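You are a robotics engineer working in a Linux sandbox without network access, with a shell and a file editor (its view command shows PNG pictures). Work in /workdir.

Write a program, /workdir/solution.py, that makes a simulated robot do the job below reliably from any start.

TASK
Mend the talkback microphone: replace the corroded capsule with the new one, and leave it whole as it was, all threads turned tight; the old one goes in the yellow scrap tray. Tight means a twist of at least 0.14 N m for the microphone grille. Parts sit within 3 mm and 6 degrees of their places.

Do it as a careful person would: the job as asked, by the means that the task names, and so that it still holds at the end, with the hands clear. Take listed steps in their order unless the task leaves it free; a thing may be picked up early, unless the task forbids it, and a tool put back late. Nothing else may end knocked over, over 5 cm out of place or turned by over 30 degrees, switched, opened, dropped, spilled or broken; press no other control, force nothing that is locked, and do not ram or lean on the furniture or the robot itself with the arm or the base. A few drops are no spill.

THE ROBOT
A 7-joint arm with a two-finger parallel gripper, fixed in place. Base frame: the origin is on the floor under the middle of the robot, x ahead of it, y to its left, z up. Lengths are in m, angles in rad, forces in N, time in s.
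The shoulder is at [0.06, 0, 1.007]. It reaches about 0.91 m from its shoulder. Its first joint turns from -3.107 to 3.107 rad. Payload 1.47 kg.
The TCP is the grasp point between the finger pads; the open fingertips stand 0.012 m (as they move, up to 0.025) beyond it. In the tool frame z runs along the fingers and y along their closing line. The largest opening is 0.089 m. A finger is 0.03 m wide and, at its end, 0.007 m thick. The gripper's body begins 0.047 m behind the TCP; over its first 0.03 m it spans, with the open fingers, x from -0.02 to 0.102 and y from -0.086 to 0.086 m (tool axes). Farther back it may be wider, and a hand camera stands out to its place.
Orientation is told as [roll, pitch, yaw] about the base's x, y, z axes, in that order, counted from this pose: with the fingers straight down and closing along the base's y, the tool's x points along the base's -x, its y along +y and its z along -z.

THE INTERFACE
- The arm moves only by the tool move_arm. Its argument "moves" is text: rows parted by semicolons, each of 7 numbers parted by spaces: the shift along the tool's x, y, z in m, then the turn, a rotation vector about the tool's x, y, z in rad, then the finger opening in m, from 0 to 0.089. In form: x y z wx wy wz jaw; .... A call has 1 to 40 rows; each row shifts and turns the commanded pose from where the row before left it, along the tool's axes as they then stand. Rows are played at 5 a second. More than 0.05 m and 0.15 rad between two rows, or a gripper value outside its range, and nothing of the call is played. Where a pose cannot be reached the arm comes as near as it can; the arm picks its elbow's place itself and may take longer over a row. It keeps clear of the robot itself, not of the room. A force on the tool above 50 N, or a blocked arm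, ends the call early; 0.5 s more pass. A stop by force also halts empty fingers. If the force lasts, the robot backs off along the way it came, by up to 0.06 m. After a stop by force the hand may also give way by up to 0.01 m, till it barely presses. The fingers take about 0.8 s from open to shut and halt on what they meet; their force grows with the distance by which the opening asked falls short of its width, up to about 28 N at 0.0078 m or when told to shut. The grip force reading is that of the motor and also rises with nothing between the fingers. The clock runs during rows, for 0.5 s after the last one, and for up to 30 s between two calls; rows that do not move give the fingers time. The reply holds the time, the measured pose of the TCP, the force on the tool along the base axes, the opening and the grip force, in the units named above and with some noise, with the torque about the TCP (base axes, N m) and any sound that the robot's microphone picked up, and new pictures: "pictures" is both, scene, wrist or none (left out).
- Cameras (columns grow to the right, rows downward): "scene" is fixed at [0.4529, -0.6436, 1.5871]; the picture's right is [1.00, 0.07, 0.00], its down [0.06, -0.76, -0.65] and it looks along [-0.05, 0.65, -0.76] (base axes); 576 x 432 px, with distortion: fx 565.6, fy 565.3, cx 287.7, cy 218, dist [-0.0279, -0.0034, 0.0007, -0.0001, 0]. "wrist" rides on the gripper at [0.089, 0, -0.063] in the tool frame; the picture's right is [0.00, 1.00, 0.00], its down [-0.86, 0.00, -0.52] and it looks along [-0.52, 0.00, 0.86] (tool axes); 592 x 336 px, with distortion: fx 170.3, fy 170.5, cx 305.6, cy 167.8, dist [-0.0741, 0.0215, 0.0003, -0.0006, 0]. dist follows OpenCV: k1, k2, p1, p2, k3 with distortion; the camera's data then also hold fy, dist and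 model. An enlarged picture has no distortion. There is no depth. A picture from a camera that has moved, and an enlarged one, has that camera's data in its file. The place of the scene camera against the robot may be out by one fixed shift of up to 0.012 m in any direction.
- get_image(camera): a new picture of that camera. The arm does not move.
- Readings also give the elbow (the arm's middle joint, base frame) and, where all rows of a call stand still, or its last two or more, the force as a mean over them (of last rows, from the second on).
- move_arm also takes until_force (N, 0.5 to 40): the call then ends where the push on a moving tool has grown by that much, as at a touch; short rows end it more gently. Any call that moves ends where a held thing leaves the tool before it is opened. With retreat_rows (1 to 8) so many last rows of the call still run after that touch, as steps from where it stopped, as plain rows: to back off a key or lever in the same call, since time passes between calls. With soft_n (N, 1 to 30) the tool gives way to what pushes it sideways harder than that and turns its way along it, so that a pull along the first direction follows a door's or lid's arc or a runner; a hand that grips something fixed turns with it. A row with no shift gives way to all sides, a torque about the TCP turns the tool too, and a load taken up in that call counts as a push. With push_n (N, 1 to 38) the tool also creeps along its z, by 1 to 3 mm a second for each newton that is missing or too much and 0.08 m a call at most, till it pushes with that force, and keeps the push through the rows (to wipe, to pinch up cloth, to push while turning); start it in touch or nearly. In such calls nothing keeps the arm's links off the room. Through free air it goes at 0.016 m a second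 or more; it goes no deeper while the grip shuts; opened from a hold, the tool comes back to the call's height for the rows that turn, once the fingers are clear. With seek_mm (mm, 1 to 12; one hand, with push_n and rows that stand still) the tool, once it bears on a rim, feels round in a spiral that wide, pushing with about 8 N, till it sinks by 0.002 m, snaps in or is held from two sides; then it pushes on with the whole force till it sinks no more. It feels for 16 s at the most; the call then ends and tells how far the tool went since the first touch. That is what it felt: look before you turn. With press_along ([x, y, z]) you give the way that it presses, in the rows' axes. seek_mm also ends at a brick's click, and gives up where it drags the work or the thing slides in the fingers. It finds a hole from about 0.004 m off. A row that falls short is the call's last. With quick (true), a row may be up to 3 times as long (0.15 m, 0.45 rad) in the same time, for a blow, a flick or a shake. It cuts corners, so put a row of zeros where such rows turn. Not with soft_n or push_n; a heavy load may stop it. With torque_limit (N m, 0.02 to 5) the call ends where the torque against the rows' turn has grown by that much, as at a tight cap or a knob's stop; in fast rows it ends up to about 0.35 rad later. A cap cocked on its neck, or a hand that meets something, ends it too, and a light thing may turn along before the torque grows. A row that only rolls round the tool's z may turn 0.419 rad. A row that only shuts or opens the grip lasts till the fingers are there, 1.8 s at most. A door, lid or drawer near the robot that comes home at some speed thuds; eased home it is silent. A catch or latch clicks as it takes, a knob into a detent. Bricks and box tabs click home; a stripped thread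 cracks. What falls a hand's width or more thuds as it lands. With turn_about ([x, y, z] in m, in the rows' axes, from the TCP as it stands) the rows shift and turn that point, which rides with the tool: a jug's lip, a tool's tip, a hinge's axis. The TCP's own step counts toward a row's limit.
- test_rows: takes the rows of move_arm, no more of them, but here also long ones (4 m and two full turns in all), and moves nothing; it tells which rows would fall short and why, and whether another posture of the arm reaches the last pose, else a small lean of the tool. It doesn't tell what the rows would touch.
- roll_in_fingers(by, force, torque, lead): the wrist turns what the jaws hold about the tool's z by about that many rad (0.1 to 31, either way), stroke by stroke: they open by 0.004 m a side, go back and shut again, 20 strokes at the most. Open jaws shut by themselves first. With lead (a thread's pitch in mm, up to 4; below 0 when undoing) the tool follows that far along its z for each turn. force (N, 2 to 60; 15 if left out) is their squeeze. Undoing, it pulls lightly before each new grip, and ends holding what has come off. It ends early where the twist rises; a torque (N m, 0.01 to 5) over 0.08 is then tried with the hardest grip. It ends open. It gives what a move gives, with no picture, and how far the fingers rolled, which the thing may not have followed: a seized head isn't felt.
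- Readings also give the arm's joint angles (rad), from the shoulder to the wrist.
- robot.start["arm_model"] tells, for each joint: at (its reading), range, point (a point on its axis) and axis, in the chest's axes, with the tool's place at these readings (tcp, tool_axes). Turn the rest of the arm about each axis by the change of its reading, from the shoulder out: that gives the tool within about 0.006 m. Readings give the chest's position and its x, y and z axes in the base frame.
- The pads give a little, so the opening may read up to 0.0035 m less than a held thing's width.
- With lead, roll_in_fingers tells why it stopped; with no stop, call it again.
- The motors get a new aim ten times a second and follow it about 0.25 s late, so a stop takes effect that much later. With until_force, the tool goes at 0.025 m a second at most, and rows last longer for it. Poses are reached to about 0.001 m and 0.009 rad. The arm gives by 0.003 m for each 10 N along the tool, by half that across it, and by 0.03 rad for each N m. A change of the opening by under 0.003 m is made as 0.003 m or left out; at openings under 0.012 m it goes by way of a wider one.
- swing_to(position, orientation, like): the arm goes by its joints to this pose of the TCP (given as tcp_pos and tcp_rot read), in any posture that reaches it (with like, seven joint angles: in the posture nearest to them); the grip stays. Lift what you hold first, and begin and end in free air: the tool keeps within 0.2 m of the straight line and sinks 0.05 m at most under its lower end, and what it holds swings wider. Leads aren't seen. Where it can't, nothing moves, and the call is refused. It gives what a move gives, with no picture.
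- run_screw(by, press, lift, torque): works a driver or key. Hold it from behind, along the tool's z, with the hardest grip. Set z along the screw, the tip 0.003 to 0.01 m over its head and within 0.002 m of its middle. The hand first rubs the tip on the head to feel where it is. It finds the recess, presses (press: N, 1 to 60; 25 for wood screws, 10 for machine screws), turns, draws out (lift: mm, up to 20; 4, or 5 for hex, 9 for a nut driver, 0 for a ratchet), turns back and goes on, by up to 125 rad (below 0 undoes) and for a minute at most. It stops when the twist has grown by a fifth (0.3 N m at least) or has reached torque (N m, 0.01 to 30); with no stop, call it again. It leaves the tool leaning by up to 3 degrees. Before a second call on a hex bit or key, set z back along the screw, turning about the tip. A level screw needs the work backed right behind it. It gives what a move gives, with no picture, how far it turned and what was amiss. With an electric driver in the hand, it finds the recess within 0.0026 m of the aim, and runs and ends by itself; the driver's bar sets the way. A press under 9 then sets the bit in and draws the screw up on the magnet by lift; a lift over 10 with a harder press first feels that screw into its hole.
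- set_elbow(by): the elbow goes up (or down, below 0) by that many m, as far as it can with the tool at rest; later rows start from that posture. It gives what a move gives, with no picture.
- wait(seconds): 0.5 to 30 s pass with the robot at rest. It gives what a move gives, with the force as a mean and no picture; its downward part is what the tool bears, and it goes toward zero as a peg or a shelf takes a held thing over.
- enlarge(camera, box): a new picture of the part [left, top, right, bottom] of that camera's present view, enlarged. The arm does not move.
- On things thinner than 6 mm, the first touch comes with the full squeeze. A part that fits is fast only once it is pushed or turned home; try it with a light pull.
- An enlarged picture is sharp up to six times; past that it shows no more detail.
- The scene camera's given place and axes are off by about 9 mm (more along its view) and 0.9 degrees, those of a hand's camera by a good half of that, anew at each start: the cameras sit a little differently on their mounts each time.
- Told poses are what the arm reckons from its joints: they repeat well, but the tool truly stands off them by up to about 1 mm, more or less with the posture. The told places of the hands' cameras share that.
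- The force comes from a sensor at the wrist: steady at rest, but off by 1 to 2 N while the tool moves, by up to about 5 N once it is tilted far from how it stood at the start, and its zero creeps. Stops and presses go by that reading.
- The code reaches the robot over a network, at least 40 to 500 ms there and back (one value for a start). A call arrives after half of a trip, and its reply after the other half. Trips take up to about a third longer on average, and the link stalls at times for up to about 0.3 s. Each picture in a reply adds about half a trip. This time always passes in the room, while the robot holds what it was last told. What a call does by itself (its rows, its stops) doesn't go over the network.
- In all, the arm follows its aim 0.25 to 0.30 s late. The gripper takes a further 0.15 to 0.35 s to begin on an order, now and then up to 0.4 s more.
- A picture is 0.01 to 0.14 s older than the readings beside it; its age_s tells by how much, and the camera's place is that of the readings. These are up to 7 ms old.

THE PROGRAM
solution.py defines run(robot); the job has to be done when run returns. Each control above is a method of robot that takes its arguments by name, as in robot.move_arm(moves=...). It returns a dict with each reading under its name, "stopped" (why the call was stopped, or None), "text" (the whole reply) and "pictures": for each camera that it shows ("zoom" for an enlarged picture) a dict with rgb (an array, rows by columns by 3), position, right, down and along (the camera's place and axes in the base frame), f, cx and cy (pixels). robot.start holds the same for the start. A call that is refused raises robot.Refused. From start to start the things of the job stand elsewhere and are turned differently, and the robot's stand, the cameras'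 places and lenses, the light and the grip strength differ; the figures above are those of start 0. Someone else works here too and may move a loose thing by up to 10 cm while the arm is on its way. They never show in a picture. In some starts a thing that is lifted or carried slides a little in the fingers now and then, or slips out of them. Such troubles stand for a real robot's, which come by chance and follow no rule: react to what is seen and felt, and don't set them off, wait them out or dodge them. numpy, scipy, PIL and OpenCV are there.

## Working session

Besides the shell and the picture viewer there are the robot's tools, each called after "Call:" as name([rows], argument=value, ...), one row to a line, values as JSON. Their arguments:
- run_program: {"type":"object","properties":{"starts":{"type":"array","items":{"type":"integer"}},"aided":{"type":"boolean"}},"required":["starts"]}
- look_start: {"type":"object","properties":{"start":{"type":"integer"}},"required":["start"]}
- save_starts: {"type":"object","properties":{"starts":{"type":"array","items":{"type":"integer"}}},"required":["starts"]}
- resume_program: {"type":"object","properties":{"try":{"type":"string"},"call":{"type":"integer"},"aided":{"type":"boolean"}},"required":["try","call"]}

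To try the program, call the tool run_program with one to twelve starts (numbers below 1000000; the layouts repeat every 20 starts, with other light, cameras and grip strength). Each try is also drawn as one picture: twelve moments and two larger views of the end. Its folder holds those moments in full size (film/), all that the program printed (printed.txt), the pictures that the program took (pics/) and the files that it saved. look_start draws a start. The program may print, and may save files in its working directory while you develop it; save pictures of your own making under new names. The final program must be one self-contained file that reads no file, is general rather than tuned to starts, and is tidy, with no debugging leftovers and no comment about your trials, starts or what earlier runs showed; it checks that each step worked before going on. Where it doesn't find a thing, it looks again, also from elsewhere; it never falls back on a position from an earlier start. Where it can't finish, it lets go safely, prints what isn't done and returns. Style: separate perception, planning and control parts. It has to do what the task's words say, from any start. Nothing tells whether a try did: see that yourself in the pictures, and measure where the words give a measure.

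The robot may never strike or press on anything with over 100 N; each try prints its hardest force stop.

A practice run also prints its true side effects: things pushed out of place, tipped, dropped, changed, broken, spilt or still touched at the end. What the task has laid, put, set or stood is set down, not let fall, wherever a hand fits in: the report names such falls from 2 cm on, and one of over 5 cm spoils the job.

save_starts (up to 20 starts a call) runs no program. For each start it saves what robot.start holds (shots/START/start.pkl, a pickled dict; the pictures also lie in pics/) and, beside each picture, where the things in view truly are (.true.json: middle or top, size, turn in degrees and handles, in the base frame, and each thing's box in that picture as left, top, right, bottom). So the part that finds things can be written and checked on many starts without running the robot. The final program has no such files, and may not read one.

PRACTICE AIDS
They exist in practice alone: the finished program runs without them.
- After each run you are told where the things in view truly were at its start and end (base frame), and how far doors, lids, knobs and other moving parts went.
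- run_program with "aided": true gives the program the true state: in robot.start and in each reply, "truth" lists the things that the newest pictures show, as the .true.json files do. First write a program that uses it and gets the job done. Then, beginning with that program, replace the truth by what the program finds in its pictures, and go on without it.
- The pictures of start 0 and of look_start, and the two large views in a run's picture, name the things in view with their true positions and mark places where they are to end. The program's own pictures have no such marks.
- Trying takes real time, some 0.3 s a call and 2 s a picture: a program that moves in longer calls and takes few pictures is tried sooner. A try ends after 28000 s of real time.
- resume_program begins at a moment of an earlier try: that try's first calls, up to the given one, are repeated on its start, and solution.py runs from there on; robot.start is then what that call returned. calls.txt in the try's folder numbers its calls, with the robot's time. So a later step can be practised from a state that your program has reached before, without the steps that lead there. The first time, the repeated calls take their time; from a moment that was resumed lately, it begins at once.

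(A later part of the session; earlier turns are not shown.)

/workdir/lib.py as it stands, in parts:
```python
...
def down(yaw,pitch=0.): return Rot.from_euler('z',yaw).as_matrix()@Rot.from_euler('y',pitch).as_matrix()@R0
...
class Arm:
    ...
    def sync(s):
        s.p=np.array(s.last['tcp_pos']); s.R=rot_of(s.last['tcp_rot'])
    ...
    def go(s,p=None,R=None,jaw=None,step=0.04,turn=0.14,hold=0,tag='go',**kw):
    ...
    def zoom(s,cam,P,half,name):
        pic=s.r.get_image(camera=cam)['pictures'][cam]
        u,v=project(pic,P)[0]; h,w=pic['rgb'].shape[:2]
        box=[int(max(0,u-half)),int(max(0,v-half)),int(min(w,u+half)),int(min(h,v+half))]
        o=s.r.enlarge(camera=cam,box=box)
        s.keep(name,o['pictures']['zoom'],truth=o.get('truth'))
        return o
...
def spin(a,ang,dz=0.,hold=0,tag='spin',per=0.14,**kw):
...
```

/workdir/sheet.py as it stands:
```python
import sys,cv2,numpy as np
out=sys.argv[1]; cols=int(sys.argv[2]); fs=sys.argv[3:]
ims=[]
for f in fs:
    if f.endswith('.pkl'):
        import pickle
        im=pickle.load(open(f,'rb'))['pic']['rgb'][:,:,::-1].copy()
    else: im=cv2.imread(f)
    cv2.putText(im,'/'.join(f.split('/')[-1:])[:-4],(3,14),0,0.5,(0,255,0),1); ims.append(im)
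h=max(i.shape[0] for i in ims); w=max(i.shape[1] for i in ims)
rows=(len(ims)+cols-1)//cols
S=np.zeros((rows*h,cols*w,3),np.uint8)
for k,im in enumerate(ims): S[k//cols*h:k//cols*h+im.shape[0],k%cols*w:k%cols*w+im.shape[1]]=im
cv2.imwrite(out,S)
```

View /workdir/tmp/a.png

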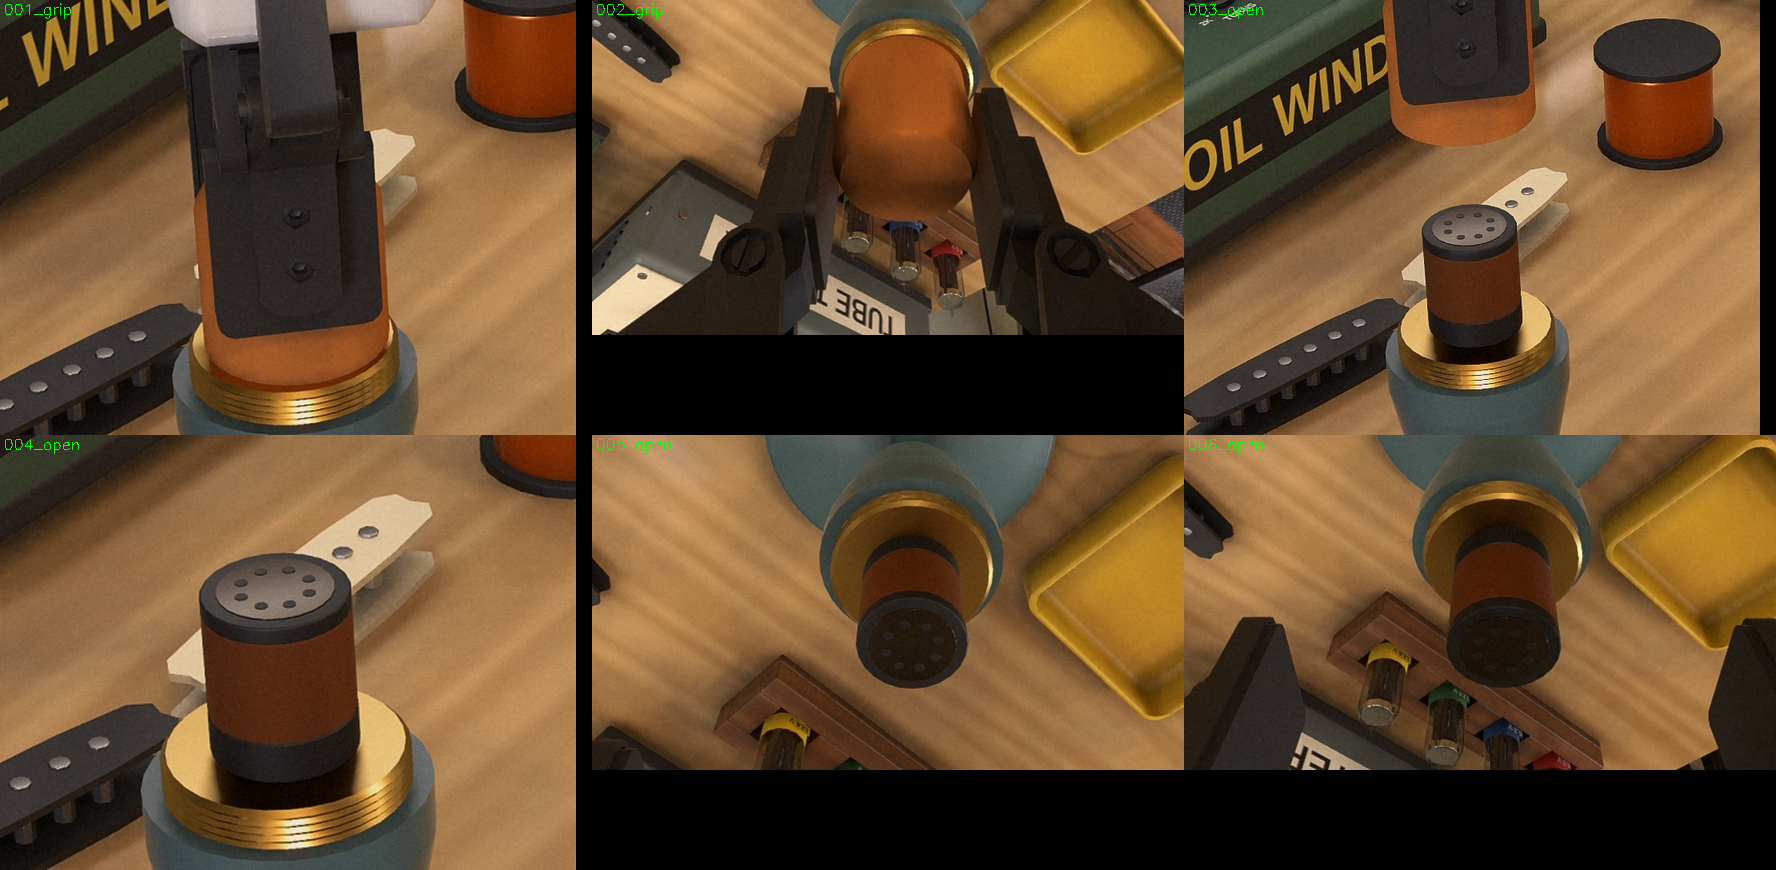

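```bash
cd /workdir; cat lib.py > solution.py; cat >> solution.py <<'EOF'
def run(robot):
    a=Arm(robot)
    m=np.array([0.648,-0.214,1.0])
    a.go([m[0],m[1],1.008],down(0.0),jaw=0.04,hold=3)
    a.go(jaw=0.015,hold=4)
    a.zoom('scene',m-[0,0,0.005],30,'grip')
    for k in range(8):
        o=a.go(a.p+[0,0,0.0015],hold=3,tag='pull',pictures='scene' if k%2 else 'none')
        if o['mean force'][2]<-14: return
    a.go(a.p+[0,0,0.05],step=0.01,hold=3,pictures='both')
    a.zoom('scene',m,40,'open')
    a.go([0.721,-0.099,1.08])
    o=a.go([0.721,-0.099,0.90])
    o=a.go([0.721,-0.099,0.88],until_force=2,pictures='both')
    a.sync()
    a.go(jaw=0.04,hold=4)
    a.go([0.721,-0.099,1.08],pictures='both')
    a.zoom('scene',m-[0,0,0.02],20,'open')
    a.go([m[0],m[1],1.04],down(0),jaw=0.089,pictures='both')
    a.zoom('wrist',m-[0,0,0.022],30,'open')
    a.go([m[0],m[1],1.005],down(0),pictures='both')
    a.zoom('wrist',m-[0,0,0.022],40,'open')
EOF
```

```text
(no output)
```

Call:
resume_program(try="runs/006_start3", call=108, aided=true)

```text
start 3: the program ran to its end; ended at 226 s after 11 calls; force stops 0; side effects: mic worn is still touched; picture: runs/007_start3/film.png
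truly, at the start (base frame, m): talkback microphone middle [0.644, -0.215, 0.916], turned -135.0 degrees; new capsule middle [0.529, -0.323, 0.865], turned -87.0 degrees; microphone grille middle [0.644, -0.215, 0.996], turned -135.0 degrees; yellow scrap tray top [0.721, -0.099, 0.854], turned -135.0 degrees
truly, at the end (base frame, m): talkback microphone middle [0.647, -0.214, 0.916], turned -118.0 degrees; foam liner middle [0.56, -0.11, 0.869], turned -111.0 degrees; new capsule middle [0.529, -0.323, 0.865], turned -87.0 degrees; microphone grille middle [0.5, -0.171, 0.878], turned 32.0 degrees; corroded capsule middle [0.647, -0.214, 0.99], turned -118.0 degrees; yellow scrap tray top [0.721, -0.099, 0.854], turned -135.0 degrees; yellow scrap tray middle [0.721, -0.099, 0.862], turned -135.0 degrees; vacuum tube middle [0.8, -0.275, 0.884], turned -135.0 degrees; vacuum tube middle [0.832, -0.242, 0.884], turned -135.0 degrees; pickup bobbin middle [0.693, -0.382, 0.858], turned 35.0 degrees; vacuum tube middle [0.865, -0.21, 0.884], turned -135.0 degrees; tube holder block middle [0.849, -0.226, 0.86], turned -45.0 degrees; tube tester test button middle [0.87, -0.367, 0.934], slid to -0.0 (shut 0.0, open 0.003); vacuum tube middle [0.897, -0.177, 0.884], turned -135.0 degrees; pickup bobbin middle [0.622, -0.452, 0.858], turned 49.0 degrees; pickup winder reset button middle [0.766, -0.461, 0.924], slid to -0.0 (shut 0.0, open 0.003)
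truly, parts that move: tube tester test button slides from 0 (shut) to 3 (open) mm: -0 at the start, -0 to -0 on the way, -0 at the end; pickup winder reset button slides from 0 (shut) to 3 (open) mm: -0 at the start, -0 to -0 on the way, -0 at the end; pickup winder start button slides from 0 (shut) to 3 (open) mm: -0 at the start, -0 to -0 on the way, -0 at the end
2.79   | talkmi [0.648, -0.214, 0.916] y-118 t0 | foamli [0.56, -0.11, 0.869] y-111 t0 | newca [0.529, -0.323, 0.865] y-87 t0 | micrgr [0.5, -0.171, 0.878] y32 t0 | corrca [0.648, -0.214, 0.99] y-118 t0
pull     t216.7 p[0.6486, -0.2135, 1.0078] r[0.0, 0.004, -0.002] F[0.87, 2.45, -3.07] T[0.05, -0.01, 0.02] o0.0248 g24.1 j7 2.79   | talkmi [0.648, -0.214, 0.916] y-118 t0 | foamli [0.56, -0.11, 0.869] y-111 t0 | newca [0.529, -0.323, 0.865] y-87 t0 | micrgr [0.5, -0.171, 0.878] y32 t0 | corrca [0.648, -0.214, 0.99] y-118 t0
pull     t218.2 p[0.6486, -0.2135, 1.0078] r[0.0, 0.005, -0.002] F[1.17, 2.41, -4.5] T[0.01, -0.05, 0.01] o0.0248 g23.7 j7 2.79   | talkmi [0.648, -0.214, 0.916] y-118 t0 | foamli [0.56, -0.11, 0.869] y-111 t0 | newca [0.529, -0.323, 0.865] y-87 t0 | micrgr [0.5, -0.171, 0.878] y32 t0 | corrca [0.648, -0.214, 0.99] y-118 t0
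pull     t219.9 p[0.6487, -0.2135, 1.0078] r[0.0, 0.005, -0.004] F[1.74, 2.25, -6.97] T[0.0, -0.05, -0.01] o0.0248 g23.8 j7 2.79   | talkmi [0.648, -0.214, 0.916] y-118 t0 | foamli [0.56, -0.11, 0.869] y-111 t0 | newca [0.529, -0.323, 0.865] y-87 t0 | micrgr [0.5, -0.171, 0.878] y32 t0 | corrca [0.648, -0.214, 0.99] y-118 t0
pull     t221.4 p[0.6487, -0.2135, 1.0078] r[0.002, 0.007, -0.004] F[1.9, 2.23, -8.22] T[0.0, -0.08, -0.04] o0.0248 g23.6 j7 2.80   | talkmi [0.648, -0.214, 0.916] y-118 t0 | foamli [0.56, -0.11, 0.869] y-111 t0 | newca [0.529, -0.323, 0.865] y-87 t0 | micrgr [0.5, -0.171, 0.878] y32 t0 | corrca [0.648, -0.214, 0.99] y-118 t0
pull     t223.0 p[0.6487, -0.2135, 1.0078] r[0.002, 0.007, -0.005] F[2.33, 2.11, -10.6] T[0.01, -0.11, -0.06] o0.0248 g23.9 j7 2.80   | talkmi [0.648, -0.214, 0.916] y-118 t0 | foamli [0.56, -0.11, 0.869] y-111 t0 | newca [0.529, -0.323, 0.865] y-87 t0 | micrgr [0.5, -0.171, 0.878] y32 t0 | corrca [0.648, -0.214, 0.99] y-118 t0
pull     t224.5 p[0.6485, -0.2134, 1.0078] r[0.002, 0.008, -0.002] F[1.99, 2.16, -11.85] T[-0.03, -0.12, 0.0] o0.0248 g23.6 j7 2.79   | talkmi [0.647, -0.214, 0.916] y-118 t0 | foamli [0.56, -0.11, 0.869] y-111 t0 | newca [0.529, -0.323, 0.865] y-87 t0 | micrgr [0.5, -0.171, 0.878] y32 t0 | corrca [0.647, -0.214, 0.99] y-118 t0
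pull     t226.1 p[0.6481, -0.2136, 1.008] r[0.003, 0.008, -0.002] F[2.35, 1.61, -14.05] T[0.03, -0.16, 0.03] o0.0248 g23.6 j7 2.79   | talkmi [0.647, -0.214, 0.916] y-118 t0 | foamli [0.56, -0.11, 0.869] y-111 t0 | newca [0.529, -0.323, 0.865] y-87 t0 | micrgr [0.5, -0.171, 0.878] y32 t0 | corrca [0.647, -0.214, 0.99] y-118 t0
```

```bash
cd /workdir; cat runs/007_start3/printed.txt | sed 's/| newca [^|]*//; s/| micrgr [^|]*//; s/| foamli [^|]*//' | cut -c1-280; python3 sheet.py tmp/a.png 3 runs/007_start3/*.pkl;  tail -1 runs/007_start3/calls.txt
```

```text
go       t212.3 p[0.6487, -0.2144, 1.0079] r[-0.002, 0.004, -0.002] F[0.31, 0.09, -0.22] T[-0.01, 0.03, 0.01] o0.0403 g0.1 j7 2.79   | talkmi [0.648, -0.214, 0.916] y-118 t0 | corrca [0.648, -0.214, 0.99] y-118 t0
go       t214.6 p[0.6486, -0.2135, 1.0078] r[0.0, 0.004, -0.002] F[-0.38, 1.73, 0.1] T[0.07, 0.04, 0.02] o0.0248 g23.6 j7 2.79   | talkmi [0.648, -0.214, 0.916] y-118 t0 | corrca [0.648, -0.214, 0.99] y-118 t0
pull     t216.7 p[0.6486, -0.2135, 1.0078] r[0.0, 0.004, -0.002] F[0.87, 2.45, -3.07] T[0.05, -0.01, 0.02] o0.0248 g24.1 j7 2.79   | talkmi [0.648, -0.214, 0.916] y-118 t0 | corrca [0.648, -0.214, 0.99] y-118 t0
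pull     t218.2 p[0.6486, -0.2135, 1.0078] r[0.0, 0.005, -0.002] F[1.17, 2.41, -4.5] T[0.01, -0.05, 0.01] o0.0248 g23.7 j7 2.79   | talkmi [0.648, -0.214, 0.916] y-118 t0 | corrca [0.648, -0.214, 0.99] y-118 t0
pull     t219.9 p[0.6487, -0.2135, 1.0078] r[0.0, 0.005, -0.004] F[1.74, 2.25, -6.97] T[0.0, -0.05, -0.01] o0.0248 g23.8 j7 2.79   | talkmi [0.648, -0.214, 0.916] y-118 t0 | corrca [0.648, -0.214, 0.99] y-118 t0
pull     t221.4 p[0.6487, -0.2135, 1.0078] r[0.002, 0.007, -0.004] F[1.9, 2.23, -8.22] T[0.0, -0.08, -0.04] o0.0248 g23.6 j7 2.80   | talkmi [0.648, -0.214, 0.916] y-118 t0 | corrca [0.648, -0.214, 0.99] y-118 t0
pull     t223.0 p[0.6487, -0.2135, 1.0078] r[0.002, 0.007, -0.005] F[2.33, 2.11, -10.6] T[0.01, -0.11, -0.06] o0.0248 g23.9 j7 2.80   | talkmi [0.648, -0.214, 0.916] y-118 t0 | corrca [0.648, -0.214, 0.99] y-118 t0
pull     t224.5 p[0.6485, -0.2134, 1.0078] r[0.002, 0.008, -0.002] F[1.99, 2.16, -11.85] T[-0.03, -0.12, 0.0] o0.0248 g23.6 j7 2.79   | talkmi [0.647, -0.214, 0.916] y-118 t0 | corrca [0.647, -0.214, 0.99] y-118 t0
pull     t226.1 p[0.6481, -0.2136, 1.008] r[0.003, 0.008, -0.002] F[2.35, 1.61, -14.05] T[0.03, -0.16, 0.03] o0.0248 g23.6 j7 2.79   | talkmi [0.647, -0.214, 0.916] y-118 t0 | corrca [0.647, -0.214, 0.99] y-118 t0
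119 226.1 s move_arm
```

View /workdir/tmp/a.png

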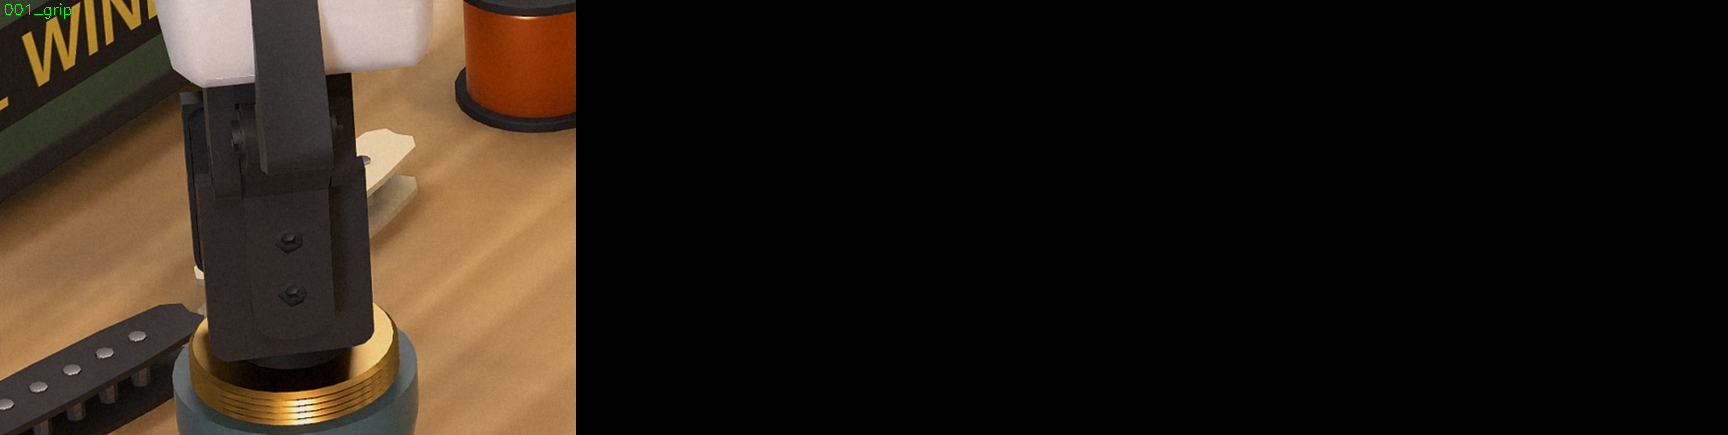

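```bash
cd /workdir; cat runs/007_start3/calls.txt | tail -12 | head -5; cat lib.py > solution.py; cat >> solution.py <<'EOF'
def run(robot):
    a=Arm(robot)
    a.jaw=0.0
    a.go(hold=3)
    for k in range(6):
        o=spin(a,-0.04,hold=3,pictures='scene')
        if abs(o['wrist_torque'][2])>0.3: break
    else:
      for k in range(10):
        o=spin(a,-0.2,hold=3,pictures='scene',torque_limit=0.25)
        if abs(o['wrist_torque'][2])>0.25: break
    for k in range(4):
        o=a.go(a.p+[0,0,0.002],hold=3,tag='pull',pictures='scene')
EOF
```

```text
108 210.7 s enlarge
109 212.3 s move_arm
110 214.6 s move_arm
111 214.8 s get_image
112 215.1 s enlarge
```

Call:
resume_program(try="runs/007_start3", call=110, aided=true)

```text
start 3: the program ran to its end; ended at 224 s after 6 calls; force stops 0; side effects: mic worn is still touched; picture: runs/008_start3/film.png
truly, at the start (base frame, m): talkback microphone middle [0.644, -0.215, 0.916], turned -135.0 degrees; new capsule middle [0.529, -0.323, 0.865], turned -87.0 degrees; microphone grille middle [0.644, -0.215, 0.996], turned -135.0 degrees; yellow scrap tray top [0.721, -0.099, 0.854], turned -135.0 degrees
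truly, at the end (base frame, m): talkback microphone middle [0.648, -0.214, 0.916], turned -118.0 degrees; foam liner middle [0.56, -0.11, 0.869], turned -111.0 degrees; new capsule middle [0.529, -0.323, 0.865], turned -87.0 degrees; microphone grille middle [0.5, -0.171, 0.878], turned 32.0 degrees; corroded capsule middle [0.647, -0.215, 0.998], turned -118.0 degrees; yellow scrap tray top [0.721, -0.099, 0.854], turned -135.0 degrees; vacuum tube middle [0.8, -0.275, 0.884], turned -135.0 degrees; yellow scrap tray middle [0.721, -0.099, 0.862], turned -135.0 degrees; vacuum tube middle [0.832, -0.242, 0.884], turned -135.0 degrees; pickup bobbin middle [0.693, -0.382, 0.858], turned 35.0 degrees; vacuum tube middle [0.865, -0.21, 0.884], turned -135.0 degrees; tube holder block middle [0.849, -0.226, 0.86], turned -45.0 degrees; tube tester test button middle [0.87, -0.367, 0.934], slid to -0.0 (shut 0.0, open 0.003); vacuum tube middle [0.897, -0.177, 0.884], turned -135.0 degrees; pickup bobbin middle [0.622, -0.452, 0.858], turned 49.0 degrees; pickup winder reset button middle [0.766, -0.461, 0.924], slid to -0.0 (shut 0.0, open 0.003)
truly, parts that move: tube tester test button slides from 0 (shut) to 3 (open) mm: -0 at the start, -0 to -0 on the way, -0 at the end; pickup winder reset button slides from 0 (shut) to 3 (open) mm: -0 at the start, -0 to -0 on the way, -0 at the end
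go       t216.2 p[0.6486, -0.2135, 1.0077] r[0.0, 0.003, -0.002] F[-0.61, 2.56, 0.17] T[0.04, 0.03, 0.02] o0.0248 g23.9 j7 2.79   | talkmi [0.648, -0.214, 0.916] y-118 t0 | foamli [0.56, -0.11, 0.869] y-111 t0 | newca [0.529, -0.323, 0.865] y-87 t0 | micrgr [0.5, -0.171, 0.878] y32 t0 | corrca [0.648, -0.214, 0.99] y-118 t0
spin     t217.8 p[0.6488, -0.2134, 1.0077] r[0.002, 0.002, 0.024] F[0.58, 2.58, 0.08] T[-0.01, -0.04, -0.33] o0.0248 g23.6 j7 2.77   | talkmi [0.648, -0.214, 0.916] y-118 t0 | foamli [0.56, -0.11, 0.869] y-111 t0 | newca [0.529, -0.323, 0.865] y-87 t0 | micrgr [0.5, -0.171, 0.878] y32 t0 | corrca [0.648, -0.214, 0.99] y-118 t0
pull     t219.4 p[0.6488, -0.2134, 1.0077] r[0.002, 0.004, 0.026] F[0.22, 2.63, -2.43] T[-0.03, -0.08, -0.24] o0.0248 g22.8 j7 2.77   | talkmi [0.648, -0.214, 0.916] y-118 t0 | foamli [0.56, -0.11, 0.869] y-111 t0 | newca [0.529, -0.323, 0.865] y-87 t0 | micrgr [0.5, -0.171, 0.878] y32 t0 | corrca [0.648, -0.214, 0.99] y-118 t0
pull     t221.1 p[0.6488, -0.2134, 1.0077] r[0.002, 0.004, 0.026] F[0.74, 2.49, -5.39] T[-0.05, -0.12, -0.21] o0.0248 g23.8 j7 2.77   | talkmi [0.648, -0.214, 0.916] y-118 t0 | foamli [0.56, -0.11, 0.869] y-111 t0 | newca [0.529, -0.323, 0.865] y-87 t0 | micrgr [0.5, -0.171, 0.878] y32 t0 | corrca [0.648, -0.214, 0.99] y-118 t0
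pull     t222.7 p[0.6488, -0.2135, 1.0077] r[0.002, 0.005, 0.03] F[1.01, 2.35, -8.22] T[-0.05, -0.19, -0.21] o0.0248 g24.0 j7 2.76   | talkmi [0.648, -0.214, 0.916] y-118 t0 | foamli [0.56, -0.11, 0.869] y-111 t0 | newca [0.529, -0.323, 0.865] y-87 t0 | micrgr [0.5, -0.171, 0.878] y32 t0 | corrca [0.648, -0.214, 0.99] y-118 t0
pull     t224.3 p[0.6485, -0.2143, 1.0157] r[0.0, 0.004, 0.033] F[0.04, 0.14, -0.04] T[-0.01, 0.01, 0.01] o0.0248 g23.3 j7 2.76 ['heard: pop']  | talkmi [0.648, -0.214, 0.916] y-118 t0 | foamli [0.56, -0.11, 0.869] y-111 t0 | newca [0.529, -0.323, 0.865] y-87 t0 | micrgr [0.5, -0.171, 0.878] y32 t0 | corrca [0.647, -0.215, 0.998] y-118 t0
```

```bash
cd /workdir; cat runs/008_start3/printed.txt | sed 's/| newca [^|]*//; s/| micrgr [^|]*//; s/| foamli [^|]*//' | cut -c1-330
```

```text
go       t216.2 p[0.6486, -0.2135, 1.0077] r[0.0, 0.003, -0.002] F[-0.61, 2.56, 0.17] T[0.04, 0.03, 0.02] o0.0248 g23.9 j7 2.79   | talkmi [0.648, -0.214, 0.916] y-118 t0 | corrca [0.648, -0.214, 0.99] y-118 t0
spin     t217.8 p[0.6488, -0.2134, 1.0077] r[0.002, 0.002, 0.024] F[0.58, 2.58, 0.08] T[-0.01, -0.04, -0.33] o0.0248 g23.6 j7 2.77   | talkmi [0.648, -0.214, 0.916] y-118 t0 | corrca [0.648, -0.214, 0.99] y-118 t0
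pull     t219.4 p[0.6488, -0.2134, 1.0077] r[0.002, 0.004, 0.026] F[0.22, 2.63, -2.43] T[-0.03, -0.08, -0.24] o0.0248 g22.8 j7 2.77   | talkmi [0.648, -0.214, 0.916] y-118 t0 | corrca [0.648, -0.214, 0.99] y-118 t0
pull     t221.1 p[0.6488, -0.2134, 1.0077] r[0.002, 0.004, 0.026] F[0.74, 2.49, -5.39] T[-0.05, -0.12, -0.21] o0.0248 g23.8 j7 2.77   | talkmi [0.648, -0.214, 0.916] y-118 t0 | corrca [0.648, -0.214, 0.99] y-118 t0
pull     t222.7 p[0.6488, -0.2135, 1.0077] r[0.002, 0.005, 0.03] F[1.01, 2.35, -8.22] T[-0.05, -0.19, -0.21] o0.0248 g24.0 j7 2.76   | talkmi [0.648, -0.214, 0.916] y-118 t0 | corrca [0.648, -0.214, 0.99] y-118 t0
pull     t224.3 p[0.6485, -0.2143, 1.0157] r[0.0, 0.004, 0.033] F[0.04, 0.14, -0.04] T[-0.01, 0.01, 0.01] o0.0248 g23.3 j7 2.76 ['heard: pop']  | talkmi [0.648, -0.214, 0.916] y-118 t0 | corrca [0.647, -0.215, 0.998] y-118 t0
```

```bash
cd /workdir; tail -1 runs/008_start3/calls.txt; cat lib.py > solution.py; cat >> solution.py <<'EOF'
def run(robot):
    a=Arm(robot); a.jaw=0.0
    m=np.array([0.648,-0.214,1.0])
    a.go(a.p+[0,0,0.06],step=0.01,hold=3)
    a.zoom('scene',m-[0,0,0.02],20,'open')
    # show underside to the scene camera
    cam=robot.start['pictures']['scene']['position'] if 'scene' in robot.start.get('pictures',{}) else np.array([0.7005,0.5053,1.4246])
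    R=Rot.from_euler('x',1.7).as_matrix()@down(0)
    p0=a.p.copy(); R_=a.R.copy()
    a.go([0.55,0.05,1.25],down(0))
    a.go([0.55,0.10,1.25],R)
    a.zoom('scene',a.p+a.R[:,2]*0.03,32,'under')
    a.go([0.55,0.05,1.25],down(0))
    a.go([0.721,-0.099,1.08])
    o=a.go([0.721,-0.099,0.90])
    o=a.go([0.721,-0.099,0.88],until_force=2,pictures='both')
    a.sync()
    a.go(jaw=0.04,hold=4)
    a.go([0.721,-0.099,1.08],pictures='both')
    a.go([m[0],m[1],1.04],down(0),jaw=0.089,pictures='both')
    a.zoom('wrist',m-[0,0,0.022],30,'open')
    a.go([m[0],m[1],1.005],down(0),pictures='both')
    a.zoom('wrist',m-[0,0,0.022],40,'open')
EOF
```

```text
116 224.3 s move_arm
```

Call:
resume_program(try="runs/008_start3", call=116, aided=true)

```text
start 3: the program ran to its end; ended at 253 s after 19 calls; force stops 0; side effects: none; picture: runs/009_start3/film.png
truly, at the start (base frame, m): talkback microphone middle [0.644, -0.215, 0.916], turned -135.0 degrees; new capsule middle [0.529, -0.323, 0.865], turned -87.0 degrees; microphone grille middle [0.644, -0.215, 0.996], turned -135.0 degrees; yellow scrap tray top [0.721, -0.099, 0.854], turned -135.0 degrees
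truly, at the end (base frame, m): talkback microphone middle [0.648, -0.214, 0.916], turned -118.0 degrees; foam liner middle [0.56, -0.11, 0.869], turned -111.0 degrees; new capsule middle [0.529, -0.323, 0.865], turned -87.0 degrees; microphone grille middle [0.5, -0.171, 0.878], turned 32.0 degrees; corroded capsule middle [0.663, -0.05, 0.865], turned -114.0 degrees; yellow scrap tray top [0.721, -0.099, 0.854], turned -135.0 degrees; yellow scrap tray middle [0.721, -0.099, 0.862], turned -135.0 degrees; vacuum tube middle [0.8, -0.275, 0.884], turned -135.0 degrees; vacuum tube middle [0.832, -0.242, 0.884], turned -135.0 degrees; pickup bobbin middle [0.693, -0.382, 0.858], turned 35.0 degrees; tube holder block middle [0.849, -0.226, 0.86], turned -45.0 degrees; vacuum tube middle [0.865, -0.21, 0.884], turned -135.0 degrees; pickup bobbin middle [0.622, -0.452, 0.858], turned 49.0 degrees; vacuum tube middle [0.897, -0.177, 0.884], turned -135.0 degrees; tube tester test button middle [0.87, -0.367, 0.934], slid to -0.0 (shut 0.0, open 0.003); pickup winder reset button middle [0.766, -0.461, 0.924], slid to -0.0 (shut 0.0, open 0.003)
truly, parts that move: tube tester test button slides from 0 (shut) to 3 (open) mm: -0 at the start, -0 to -0 on the way, -0 at the end; pickup winder reset button slides from 0 (shut) to 3 (open) mm: -0 at the start, -0 to -0 on the way, -0 at the end; tube tester heater knob turns from 0 (shut) to 270 (open) degrees: 0 at the start, 0 to 0 on the way, 0 at the end
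p[0.6632, -0.0498, 1.1356] r[0.002, -0.004, 0.003] F[-0.1, 0.1, -0.5] T[-0.03, 0.0, 0.0] o0.0248 g23.5 j7 2.94 ['out of reach, approached as far as the arm can: row 6 (row 6: the arm is stretched; short by 0.022 m and 0.0 rad)']  | talkmi [0.648, -0.214, 0.916] y-118 t0 | foamli [0.56, -0.11, 0.869] y-111 t0 | newca [0.529, -0.323, 0.865] y-87 t0 | micrgr [0.5, -0.171, 0.878] y32 t0 | corrca [0.662, -0.05, 1.118] y-120 t0
go       t243.1 p[0.6632, -0.0498, 0.9551] r[-0.002, -0.002, 0.005] F[-0.3, 0.3, -0.4] T[-0.06, -0.04, 0.0] o0.0248 g23.8 j7 2.80   | talkmi [0.648, -0.214, 0.916] y-118 t0 | foamli [0.56, -0.11, 0.869] y-111 t0 | newca [0.529, -0.323, 0.865] y-87 t0 | micrgr [0.5, -0.171, 0.878] y32 t0 | corrca [0.662, -0.05, 0.938] y-120 t0
go       t244.6 p[0.6637, -0.0495, 0.9353] r[-0.002, -0.002, 0.005] F[0.0, 0.3, -0.2] T[-0.06, 0.0, 0.01] o0.0248 g23.6 j7 2.79   | talkmi [0.648, -0.214, 0.916] y-118 t0 | foamli [0.56, -0.11, 0.869] y-111 t0 | newca [0.529, -0.323, 0.865] y-87 t0 | micrgr [0.5, -0.171, 0.878] y32 t0 | corrca [0.663, -0.05, 0.918] y-120 t0
go       t246.9 p[0.6637, -0.0497, 0.9354] r[-0.002, -0.002, 0.005] F[0.07, 0.24, 0.22] T[-0.05, 0.0, 0.01] o0.0397 g0.0 j7 2.79   | talkmi [0.648, -0.214, 0.916] y-118 t0 | foamli [0.56, -0.11, 0.869] y-111 t0 | newca [0.529, -0.323, 0.865] y-87 t0 | micrgr [0.5, -0.171, 0.878] y32 t0 | corrca [0.663, -0.05, 0.865] y-114 t0
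go       t248.8 p[0.7098, -0.0891, 1.0521] r[-0.002, -0.004, 0.005] F[0.1, 0.1, 0.0] T[-0.03, 0.03, 0.0] o0.0397 g0.1 j7 2.89 ['out of reach, approached as far as the arm can: row 5 (row 5: the arm is stretched; short by 0.032 m and 0.0 rad)']  | talkmi [0.648, -0.214, 0.916] y-118 t0 | foamli [0.56, -0.11, 0.869] y-111 t0 | newca [0.529, -0.323, 0.865] y-87 t0 | micrgr [0.5, -0.171, 0.878] y32 t0 | corrca [0.663, -0.05, 0.865] y-114 t0
go       t250.8 p[0.6364, -0.2041, 1.0126] r[-0.002, -0.003, 0.002] F[0.1, -0.4, -0.4] T[0.04, 0.03, 0.0] o0.0888 g0.1 j7 2.52   | talkmi [0.648, -0.214, 0.916] y-118 t0 | foamli [0.56, -0.11, 0.869] y-111 t0 | newca [0.529, -0.323, 0.865] y-87 t0 | micrgr [0.5, -0.171, 0.878] y32 t0 | corrca [0.663, -0.05, 0.865] y-114 t0
go       t252.6 p[0.6371, -0.2046, 0.9783] r[-0.004, -0.003, 0.002] F[-0.1, -0.1, -0.1] T[0.01, -0.01, 0.0] o0.0888 g0.0 j7 2.50   | talkmi [0.648, -0.214, 0.916] y-118 t0 | foamli [0.56, -0.11, 0.869] y-111 t0 | newca [0.529, -0.323, 0.865] y-87 t0 | micrgr [0.5, -0.171, 0.878] y32 t0 | corrca [0.663, -0.05, 0.865] y-114 t0
```

```bash
cd /workdir; cat runs/009_start3/printed.txt | sed 's/| newca [^|]*//; s/| micrgr [^|]*//; s/| foamli [^|]*//' | cut -c1-230;python3 sheet.py tmp/a.png 2 runs/009_start3/*.pkl;  tail -1 runs/009_start3/calls.txt
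```

```text
go       t227.1 p[0.6484, -0.2141, 1.0764] r[0.0, 0.004, 0.035] F[0.07, 0.34, -0.5] T[-0.06, 0.01, 0.0] o0.0248 g23.4 j7 2.75   | talkmi [0.648, -0.214, 0.916] y-118 t0 | corrca [0.647, -0.215, 1.059] y-118 t0
go       t231.0 p[0.5493, 0.0491, 1.2491] r[0.0, 0.0, 0.005] F[0.4, 0.2, -0.6] T[-0.03, 0.06, 0.01] o0.0248 g23.2 j7 3.05   | talkmi [0.648, -0.214, 0.916] y-118 t0 | corrca [0.548, 0.049, 1.231] y-120 t0
go       t235.1 p[0.5482, 0.1001, 1.2495] r[1.698, 0.0, 0.005] F[0.1, 0.9, -1.1] T[0.11, 0.01, 0.02] o0.0248 g23.3 j7 2.81   | talkmi [0.648, -0.214, 0.916] y-118 t0 | corrca [0.547, 0.118, 1.252] y168 t97
go       t239.1 p[0.5484, 0.0506, 1.2495] r[-0.002, -0.003, 0.003] F[0.0, -0.1, -0.4] T[0.0, 0.01, 0.0] o0.0248 g23.6 j7 3.05   | talkmi [0.648, -0.214, 0.916] y-118 t0 | corrca [0.547, 0.05, 1.232] y-120 t0
go       t241.2 p[0.6632, -0.0498, 1.1356] r[0.002, -0.004, 0.003] F[-0.1, 0.1, -0.5] T[-0.03, 0.0, 0.0] o0.0248 g23.5 j7 2.94 ['out of reach, approached as far as the arm can: row 6 (row 6: the arm is stretched; short by 0.022 m 
go       t243.1 p[0.6632, -0.0498, 0.9551] r[-0.002, -0.002, 0.005] F[-0.3, 0.3, -0.4] T[-0.06, -0.04, 0.0] o0.0248 g23.8 j7 2.80   | talkmi [0.648, -0.214, 0.916] y-118 t0 | corrca [0.662, -0.05, 0.938] y-120 t0
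go       t244.6 p[0.6637, -0.0495, 0.9353] r[-0.002, -0.002, 0.005] F[0.0, 0.3, -0.2] T[-0.06, 0.0, 0.01] o0.0248 g23.6 j7 2.79   | talkmi [0.648, -0.214, 0.916] y-118 t0 | corrca [0.663, -0.05, 0.918] y-120 t0
go       t246.9 p[0.6637, -0.0497, 0.9354] r[-0.002, -0.002, 0.005] F[0.07, 0.24, 0.22] T[-0.05, 0.0, 0.01] o0.0397 g0.0 j7 2.79   | talkmi [0.648, -0.214, 0.916] y-118 t0 | corrca [0.663, -0.05, 0.865] y-114 t0
go       t248.8 p[0.7098, -0.0891, 1.0521] r[-0.002, -0.004, 0.005] F[0.1, 0.1, 0.0] T[-0.03, 0.03, 0.0] o0.0397 g0.1 j7 2.89 ['out of reach, approached as far as the arm can: row 5 (row 5: the arm is stretched; short by 0.032 m a
go       t250.8 p[0.6364, -0.2041, 1.0126] r[-0.002, -0.003, 0.002] F[0.1, -0.4, -0.4] T[0.04, 0.03, 0.0] o0.0888 g0.1 j7 2.52   | talkmi [0.648, -0.214, 0.916] y-118 t0 | corrca [0.663, -0.05, 0.865] y-114 t0
go       t252.6 p[0.6371, -0.2046, 0.9783] r[-0.004, -0.003, 0.002] F[-0.1, -0.1, -0.1] T[0.01, -0.01, 0.0] o0.0888 g0.0 j7 2.50   | talkmi [0.648, -0.214, 0.916] y-118 t0 | corrca [0.663, -0.05, 0.865] y-114 t0
135 253.2 s enlarge
```

View /workdir/tmp/a.png

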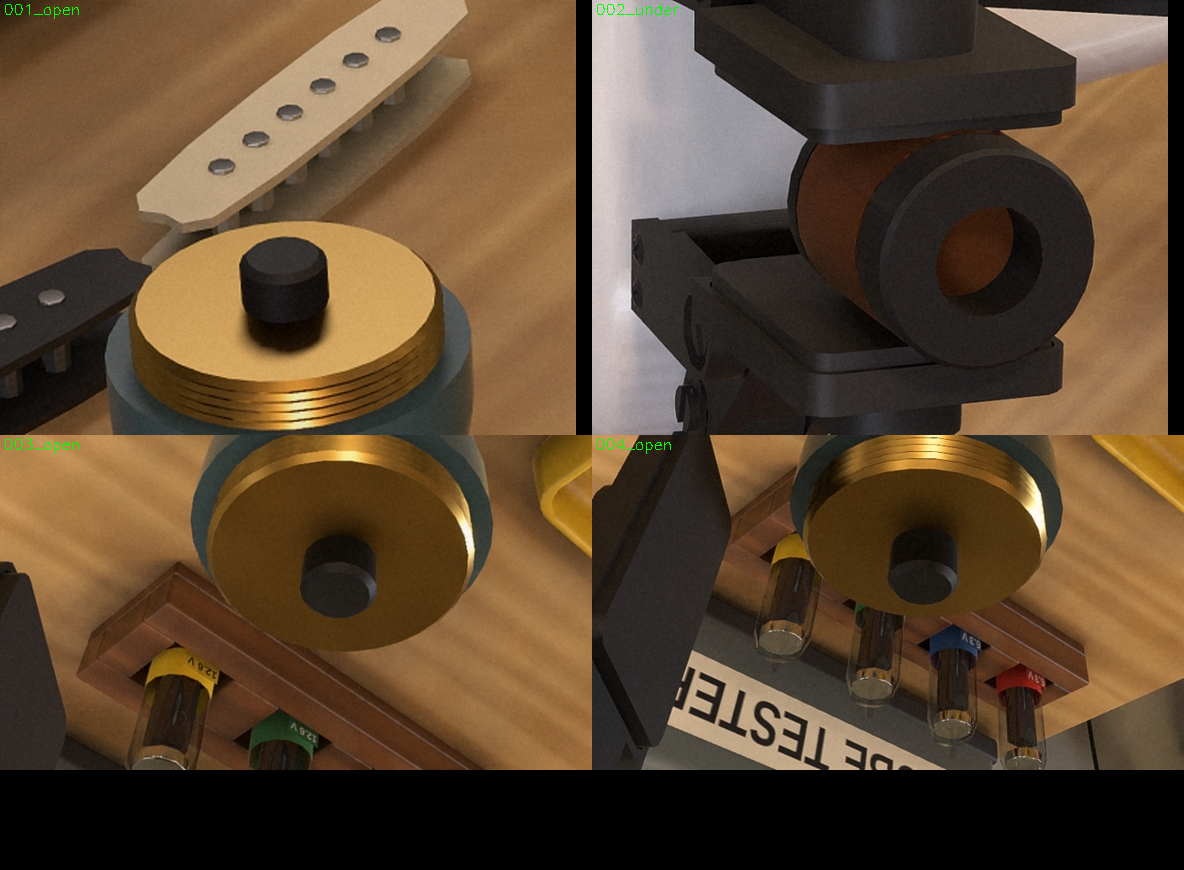

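```bash
cd /workdir; cat lib.py > solution.py; cat >> solution.py <<'EOF'
def run(robot):
    a=Arm(robot); a.jaw=0.0
    a.go(a.p+[0,0,0.01],hold=2)
    for ax in range(2):
        for s in [1]*6+[-1]*6:
            d=np.zeros(3); d[ax]=0.00025*s
            a.go(a.p+d,tag='fine%d'%ax)
    a.go([0.6487,-0.2135,1.017],down(0.7),hold=2)
    for k in range(16):
        o=a.go(a.p-[0,0,0.0015],hold=3,tag='push',pictures='scene' if k%2 else 'none')
        if o['mean force'][2]>35: break
EOF
```

```text
(no output)
```

Call:
resume_program(try="runs/008_start3", call=116, aided=true)

```text
start 3: the program ran to its end; ended at 275 s after 42 calls; force stops 0; side effects: mic worn is still touched; picture: runs/010_start3/film.png
truly, at the start (base frame, m): talkback microphone middle [0.644, -0.215, 0.916], turned -135.0 degrees; new capsule middle [0.529, -0.323, 0.865], turned -87.0 degrees; microphone grille middle [0.644, -0.215, 0.996], turned -135.0 degrees; yellow scrap tray top [0.721, -0.099, 0.854], turned -135.0 degrees
truly, at the end (base frame, m): talkback microphone middle [0.648, -0.214, 0.916], turned -118.0 degrees; foam liner middle [0.56, -0.11, 0.869], turned -111.0 degrees; new capsule middle [0.529, -0.323, 0.865], turned -87.0 degrees; microphone grille middle [0.5, -0.171, 0.878], turned 32.0 degrees; corroded capsule middle [0.648, -0.214, 0.991], turned -80.0 degrees; yellow scrap tray top [0.721, -0.099, 0.854], turned -135.0 degrees; yellow scrap tray middle [0.721, -0.099, 0.862], turned -135.0 degrees; vacuum tube middle [0.8, -0.275, 0.884], turned -135.0 degrees; vacuum tube middle [0.832, -0.242, 0.884], turned -135.0 degrees; pickup bobbin middle [0.693, -0.382, 0.858], turned 35.0 degrees; vacuum tube middle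 [0.865, -0.21, 0.884], turned -135.0 degrees; tube holder block middle [0.849, -0.226, 0.86], turned -45.0 degrees; vacuum tube middle [0.897, -0.177, 0.884], turned -135.0 degrees; tube tester test button middle [0.87, -0.367, 0.934], slid to -0.0 (shut 0.0, open 0.003); pickup bobbin middle [0.622, -0.452, 0.858], turned 49.0 degrees; pickup winder reset button middle [0.766, -0.461, 0.924], slid to -0.0 (shut 0.0, open 0.003)
truly, parts that move: tube tester test button slides from 0 (shut) to 3 (open) mm: -0 at the start, -0 to -0 on the way, -0 at the end; pickup winder reset button slides from 0 (shut) to 3 (open) mm: -0 at the start, -0 to -0 on the way, -0 at the end
   | talkmi [0.648, -0.214, 0.916] y-118 t0 | foamli [0.56, -0.11, 0.869] y-111 t0 | newca [0.529, -0.323, 0.865] y-87 t0 | micrgr [0.5, -0.171, 0.878] y32 t0 | corrca [0.648, -0.214, 0.991] y-80 t0
push     t265.8 p[0.6481, -0.2128, 1.0089] r[-0.003, -0.003, 0.701] F[-2.03, 3.44, 7.77] T[0.11, 0.13, 0.0] o0.0248 g23.7 j7 2.13   | talkmi [0.648, -0.214, 0.916] y-118 t0 | foamli [0.56, -0.11, 0.869] y-111 t0 | newca [0.529, -0.323, 0.865] y-87 t0 | micrgr [0.5, -0.171, 0.878] y32 t0 | corrca [0.648, -0.214, 0.991] y-80 t0
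push     t267.4 p[0.6482, -0.2128, 1.0088] r[-0.002, -0.002, 0.701] F[-4.38, 4.12, 9.66] T[0.13, 0.22, 0.01] o0.0248 g23.5 j7 2.13   | talkmi [0.648, -0.214, 0.916] y-118 t0 | foamli [0.56, -0.11, 0.869] y-111 t0 | newca [0.529, -0.323, 0.865] y-87 t0 | micrgr [0.5, -0.171, 0.878] y32 t0 | corrca [0.648, -0.214, 0.991] y-80 t0
push     t268.9 p[0.6481, -0.2128, 1.0088] r[-0.007, -0.003, 0.701] F[-3.29, 3.88, 11.34] T[0.12, 0.2, 0.0] o0.0248 g23.8 j7 2.13   | talkmi [0.648, -0.214, 0.916] y-118 t0 | foamli [0.56, -0.11, 0.869] y-111 t0 | newca [0.529, -0.323, 0.865] y-87 t0 | micrgr [0.5, -0.171, 0.878] y32 t0 | corrca [0.648, -0.214, 0.991] y-80 t0
push     t270.6 p[0.6482, -0.2128, 1.0088] r[-0.005, -0.003, 0.702] F[-5.64, 4.65, 13.14] T[0.15, 0.29, 0.0] o0.0248 g23.7 j7 2.13   | talkmi [0.648, -0.214, 0.916] y-118 t0 | foamli [0.56, -0.11, 0.869] y-111 t0 | newca [0.529, -0.323, 0.865] y-87 t0 | micrgr [0.5, -0.171, 0.878] y32 t0 | corrca [0.648, -0.214, 0.991] y-80 t0
push     t272.1 p[0.6481, -0.2127, 1.0088] r[-0.009, -0.005, 0.702] F[-4.39, 4.18, 14.95] T[0.13, 0.27, 0.01] o0.0248 g23.5 j7 2.13   | talkmi [0.648, -0.214, 0.916] y-118 t0 | foamli [0.56, -0.11, 0.869] y-111 t0 | newca [0.529, -0.323, 0.865] y-87 t0 | micrgr [0.5, -0.171, 0.878] y32 t0 | corrca [0.648, -0.214, 0.991] y-80 t1
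push     t273.7 p[0.6481, -0.2127, 1.0088] r[-0.009, -0.005, 0.702] F[-4.58, 4.24, 16.14] T[0.17, 0.24, 0.0] o0.0248 g23.3 j7 2.13   | talkmi [0.648, -0.214, 0.916] y-118 t0 | foamli [0.56, -0.11, 0.869] y-111 t0 | newca [0.529, -0.323, 0.865] y-87 t0 | micrgr [0.5, -0.171, 0.878] y32 t0 | corrca [0.648, -0.214, 0.991] y-80 t1
push     t275.2 p[0.6481, -0.2126, 1.0087] r[-0.011, -0.005, 0.702] F[-5.18, 4.49, 18.6] T[0.18, 0.3, 0.01] o0.0248 g23.4 j7 2.13   | talkmi [0.648, -0.214, 0.916] y-118 t0 | foamli [0.56, -0.11, 0.869] y-111 t0 | newca [0.529, -0.323, 0.865] y-87 t0 | micrgr [0.5, -0.171, 0.878] y32 t0 | corrca [0.648, -0.214, 0.991] y-80 t1
```

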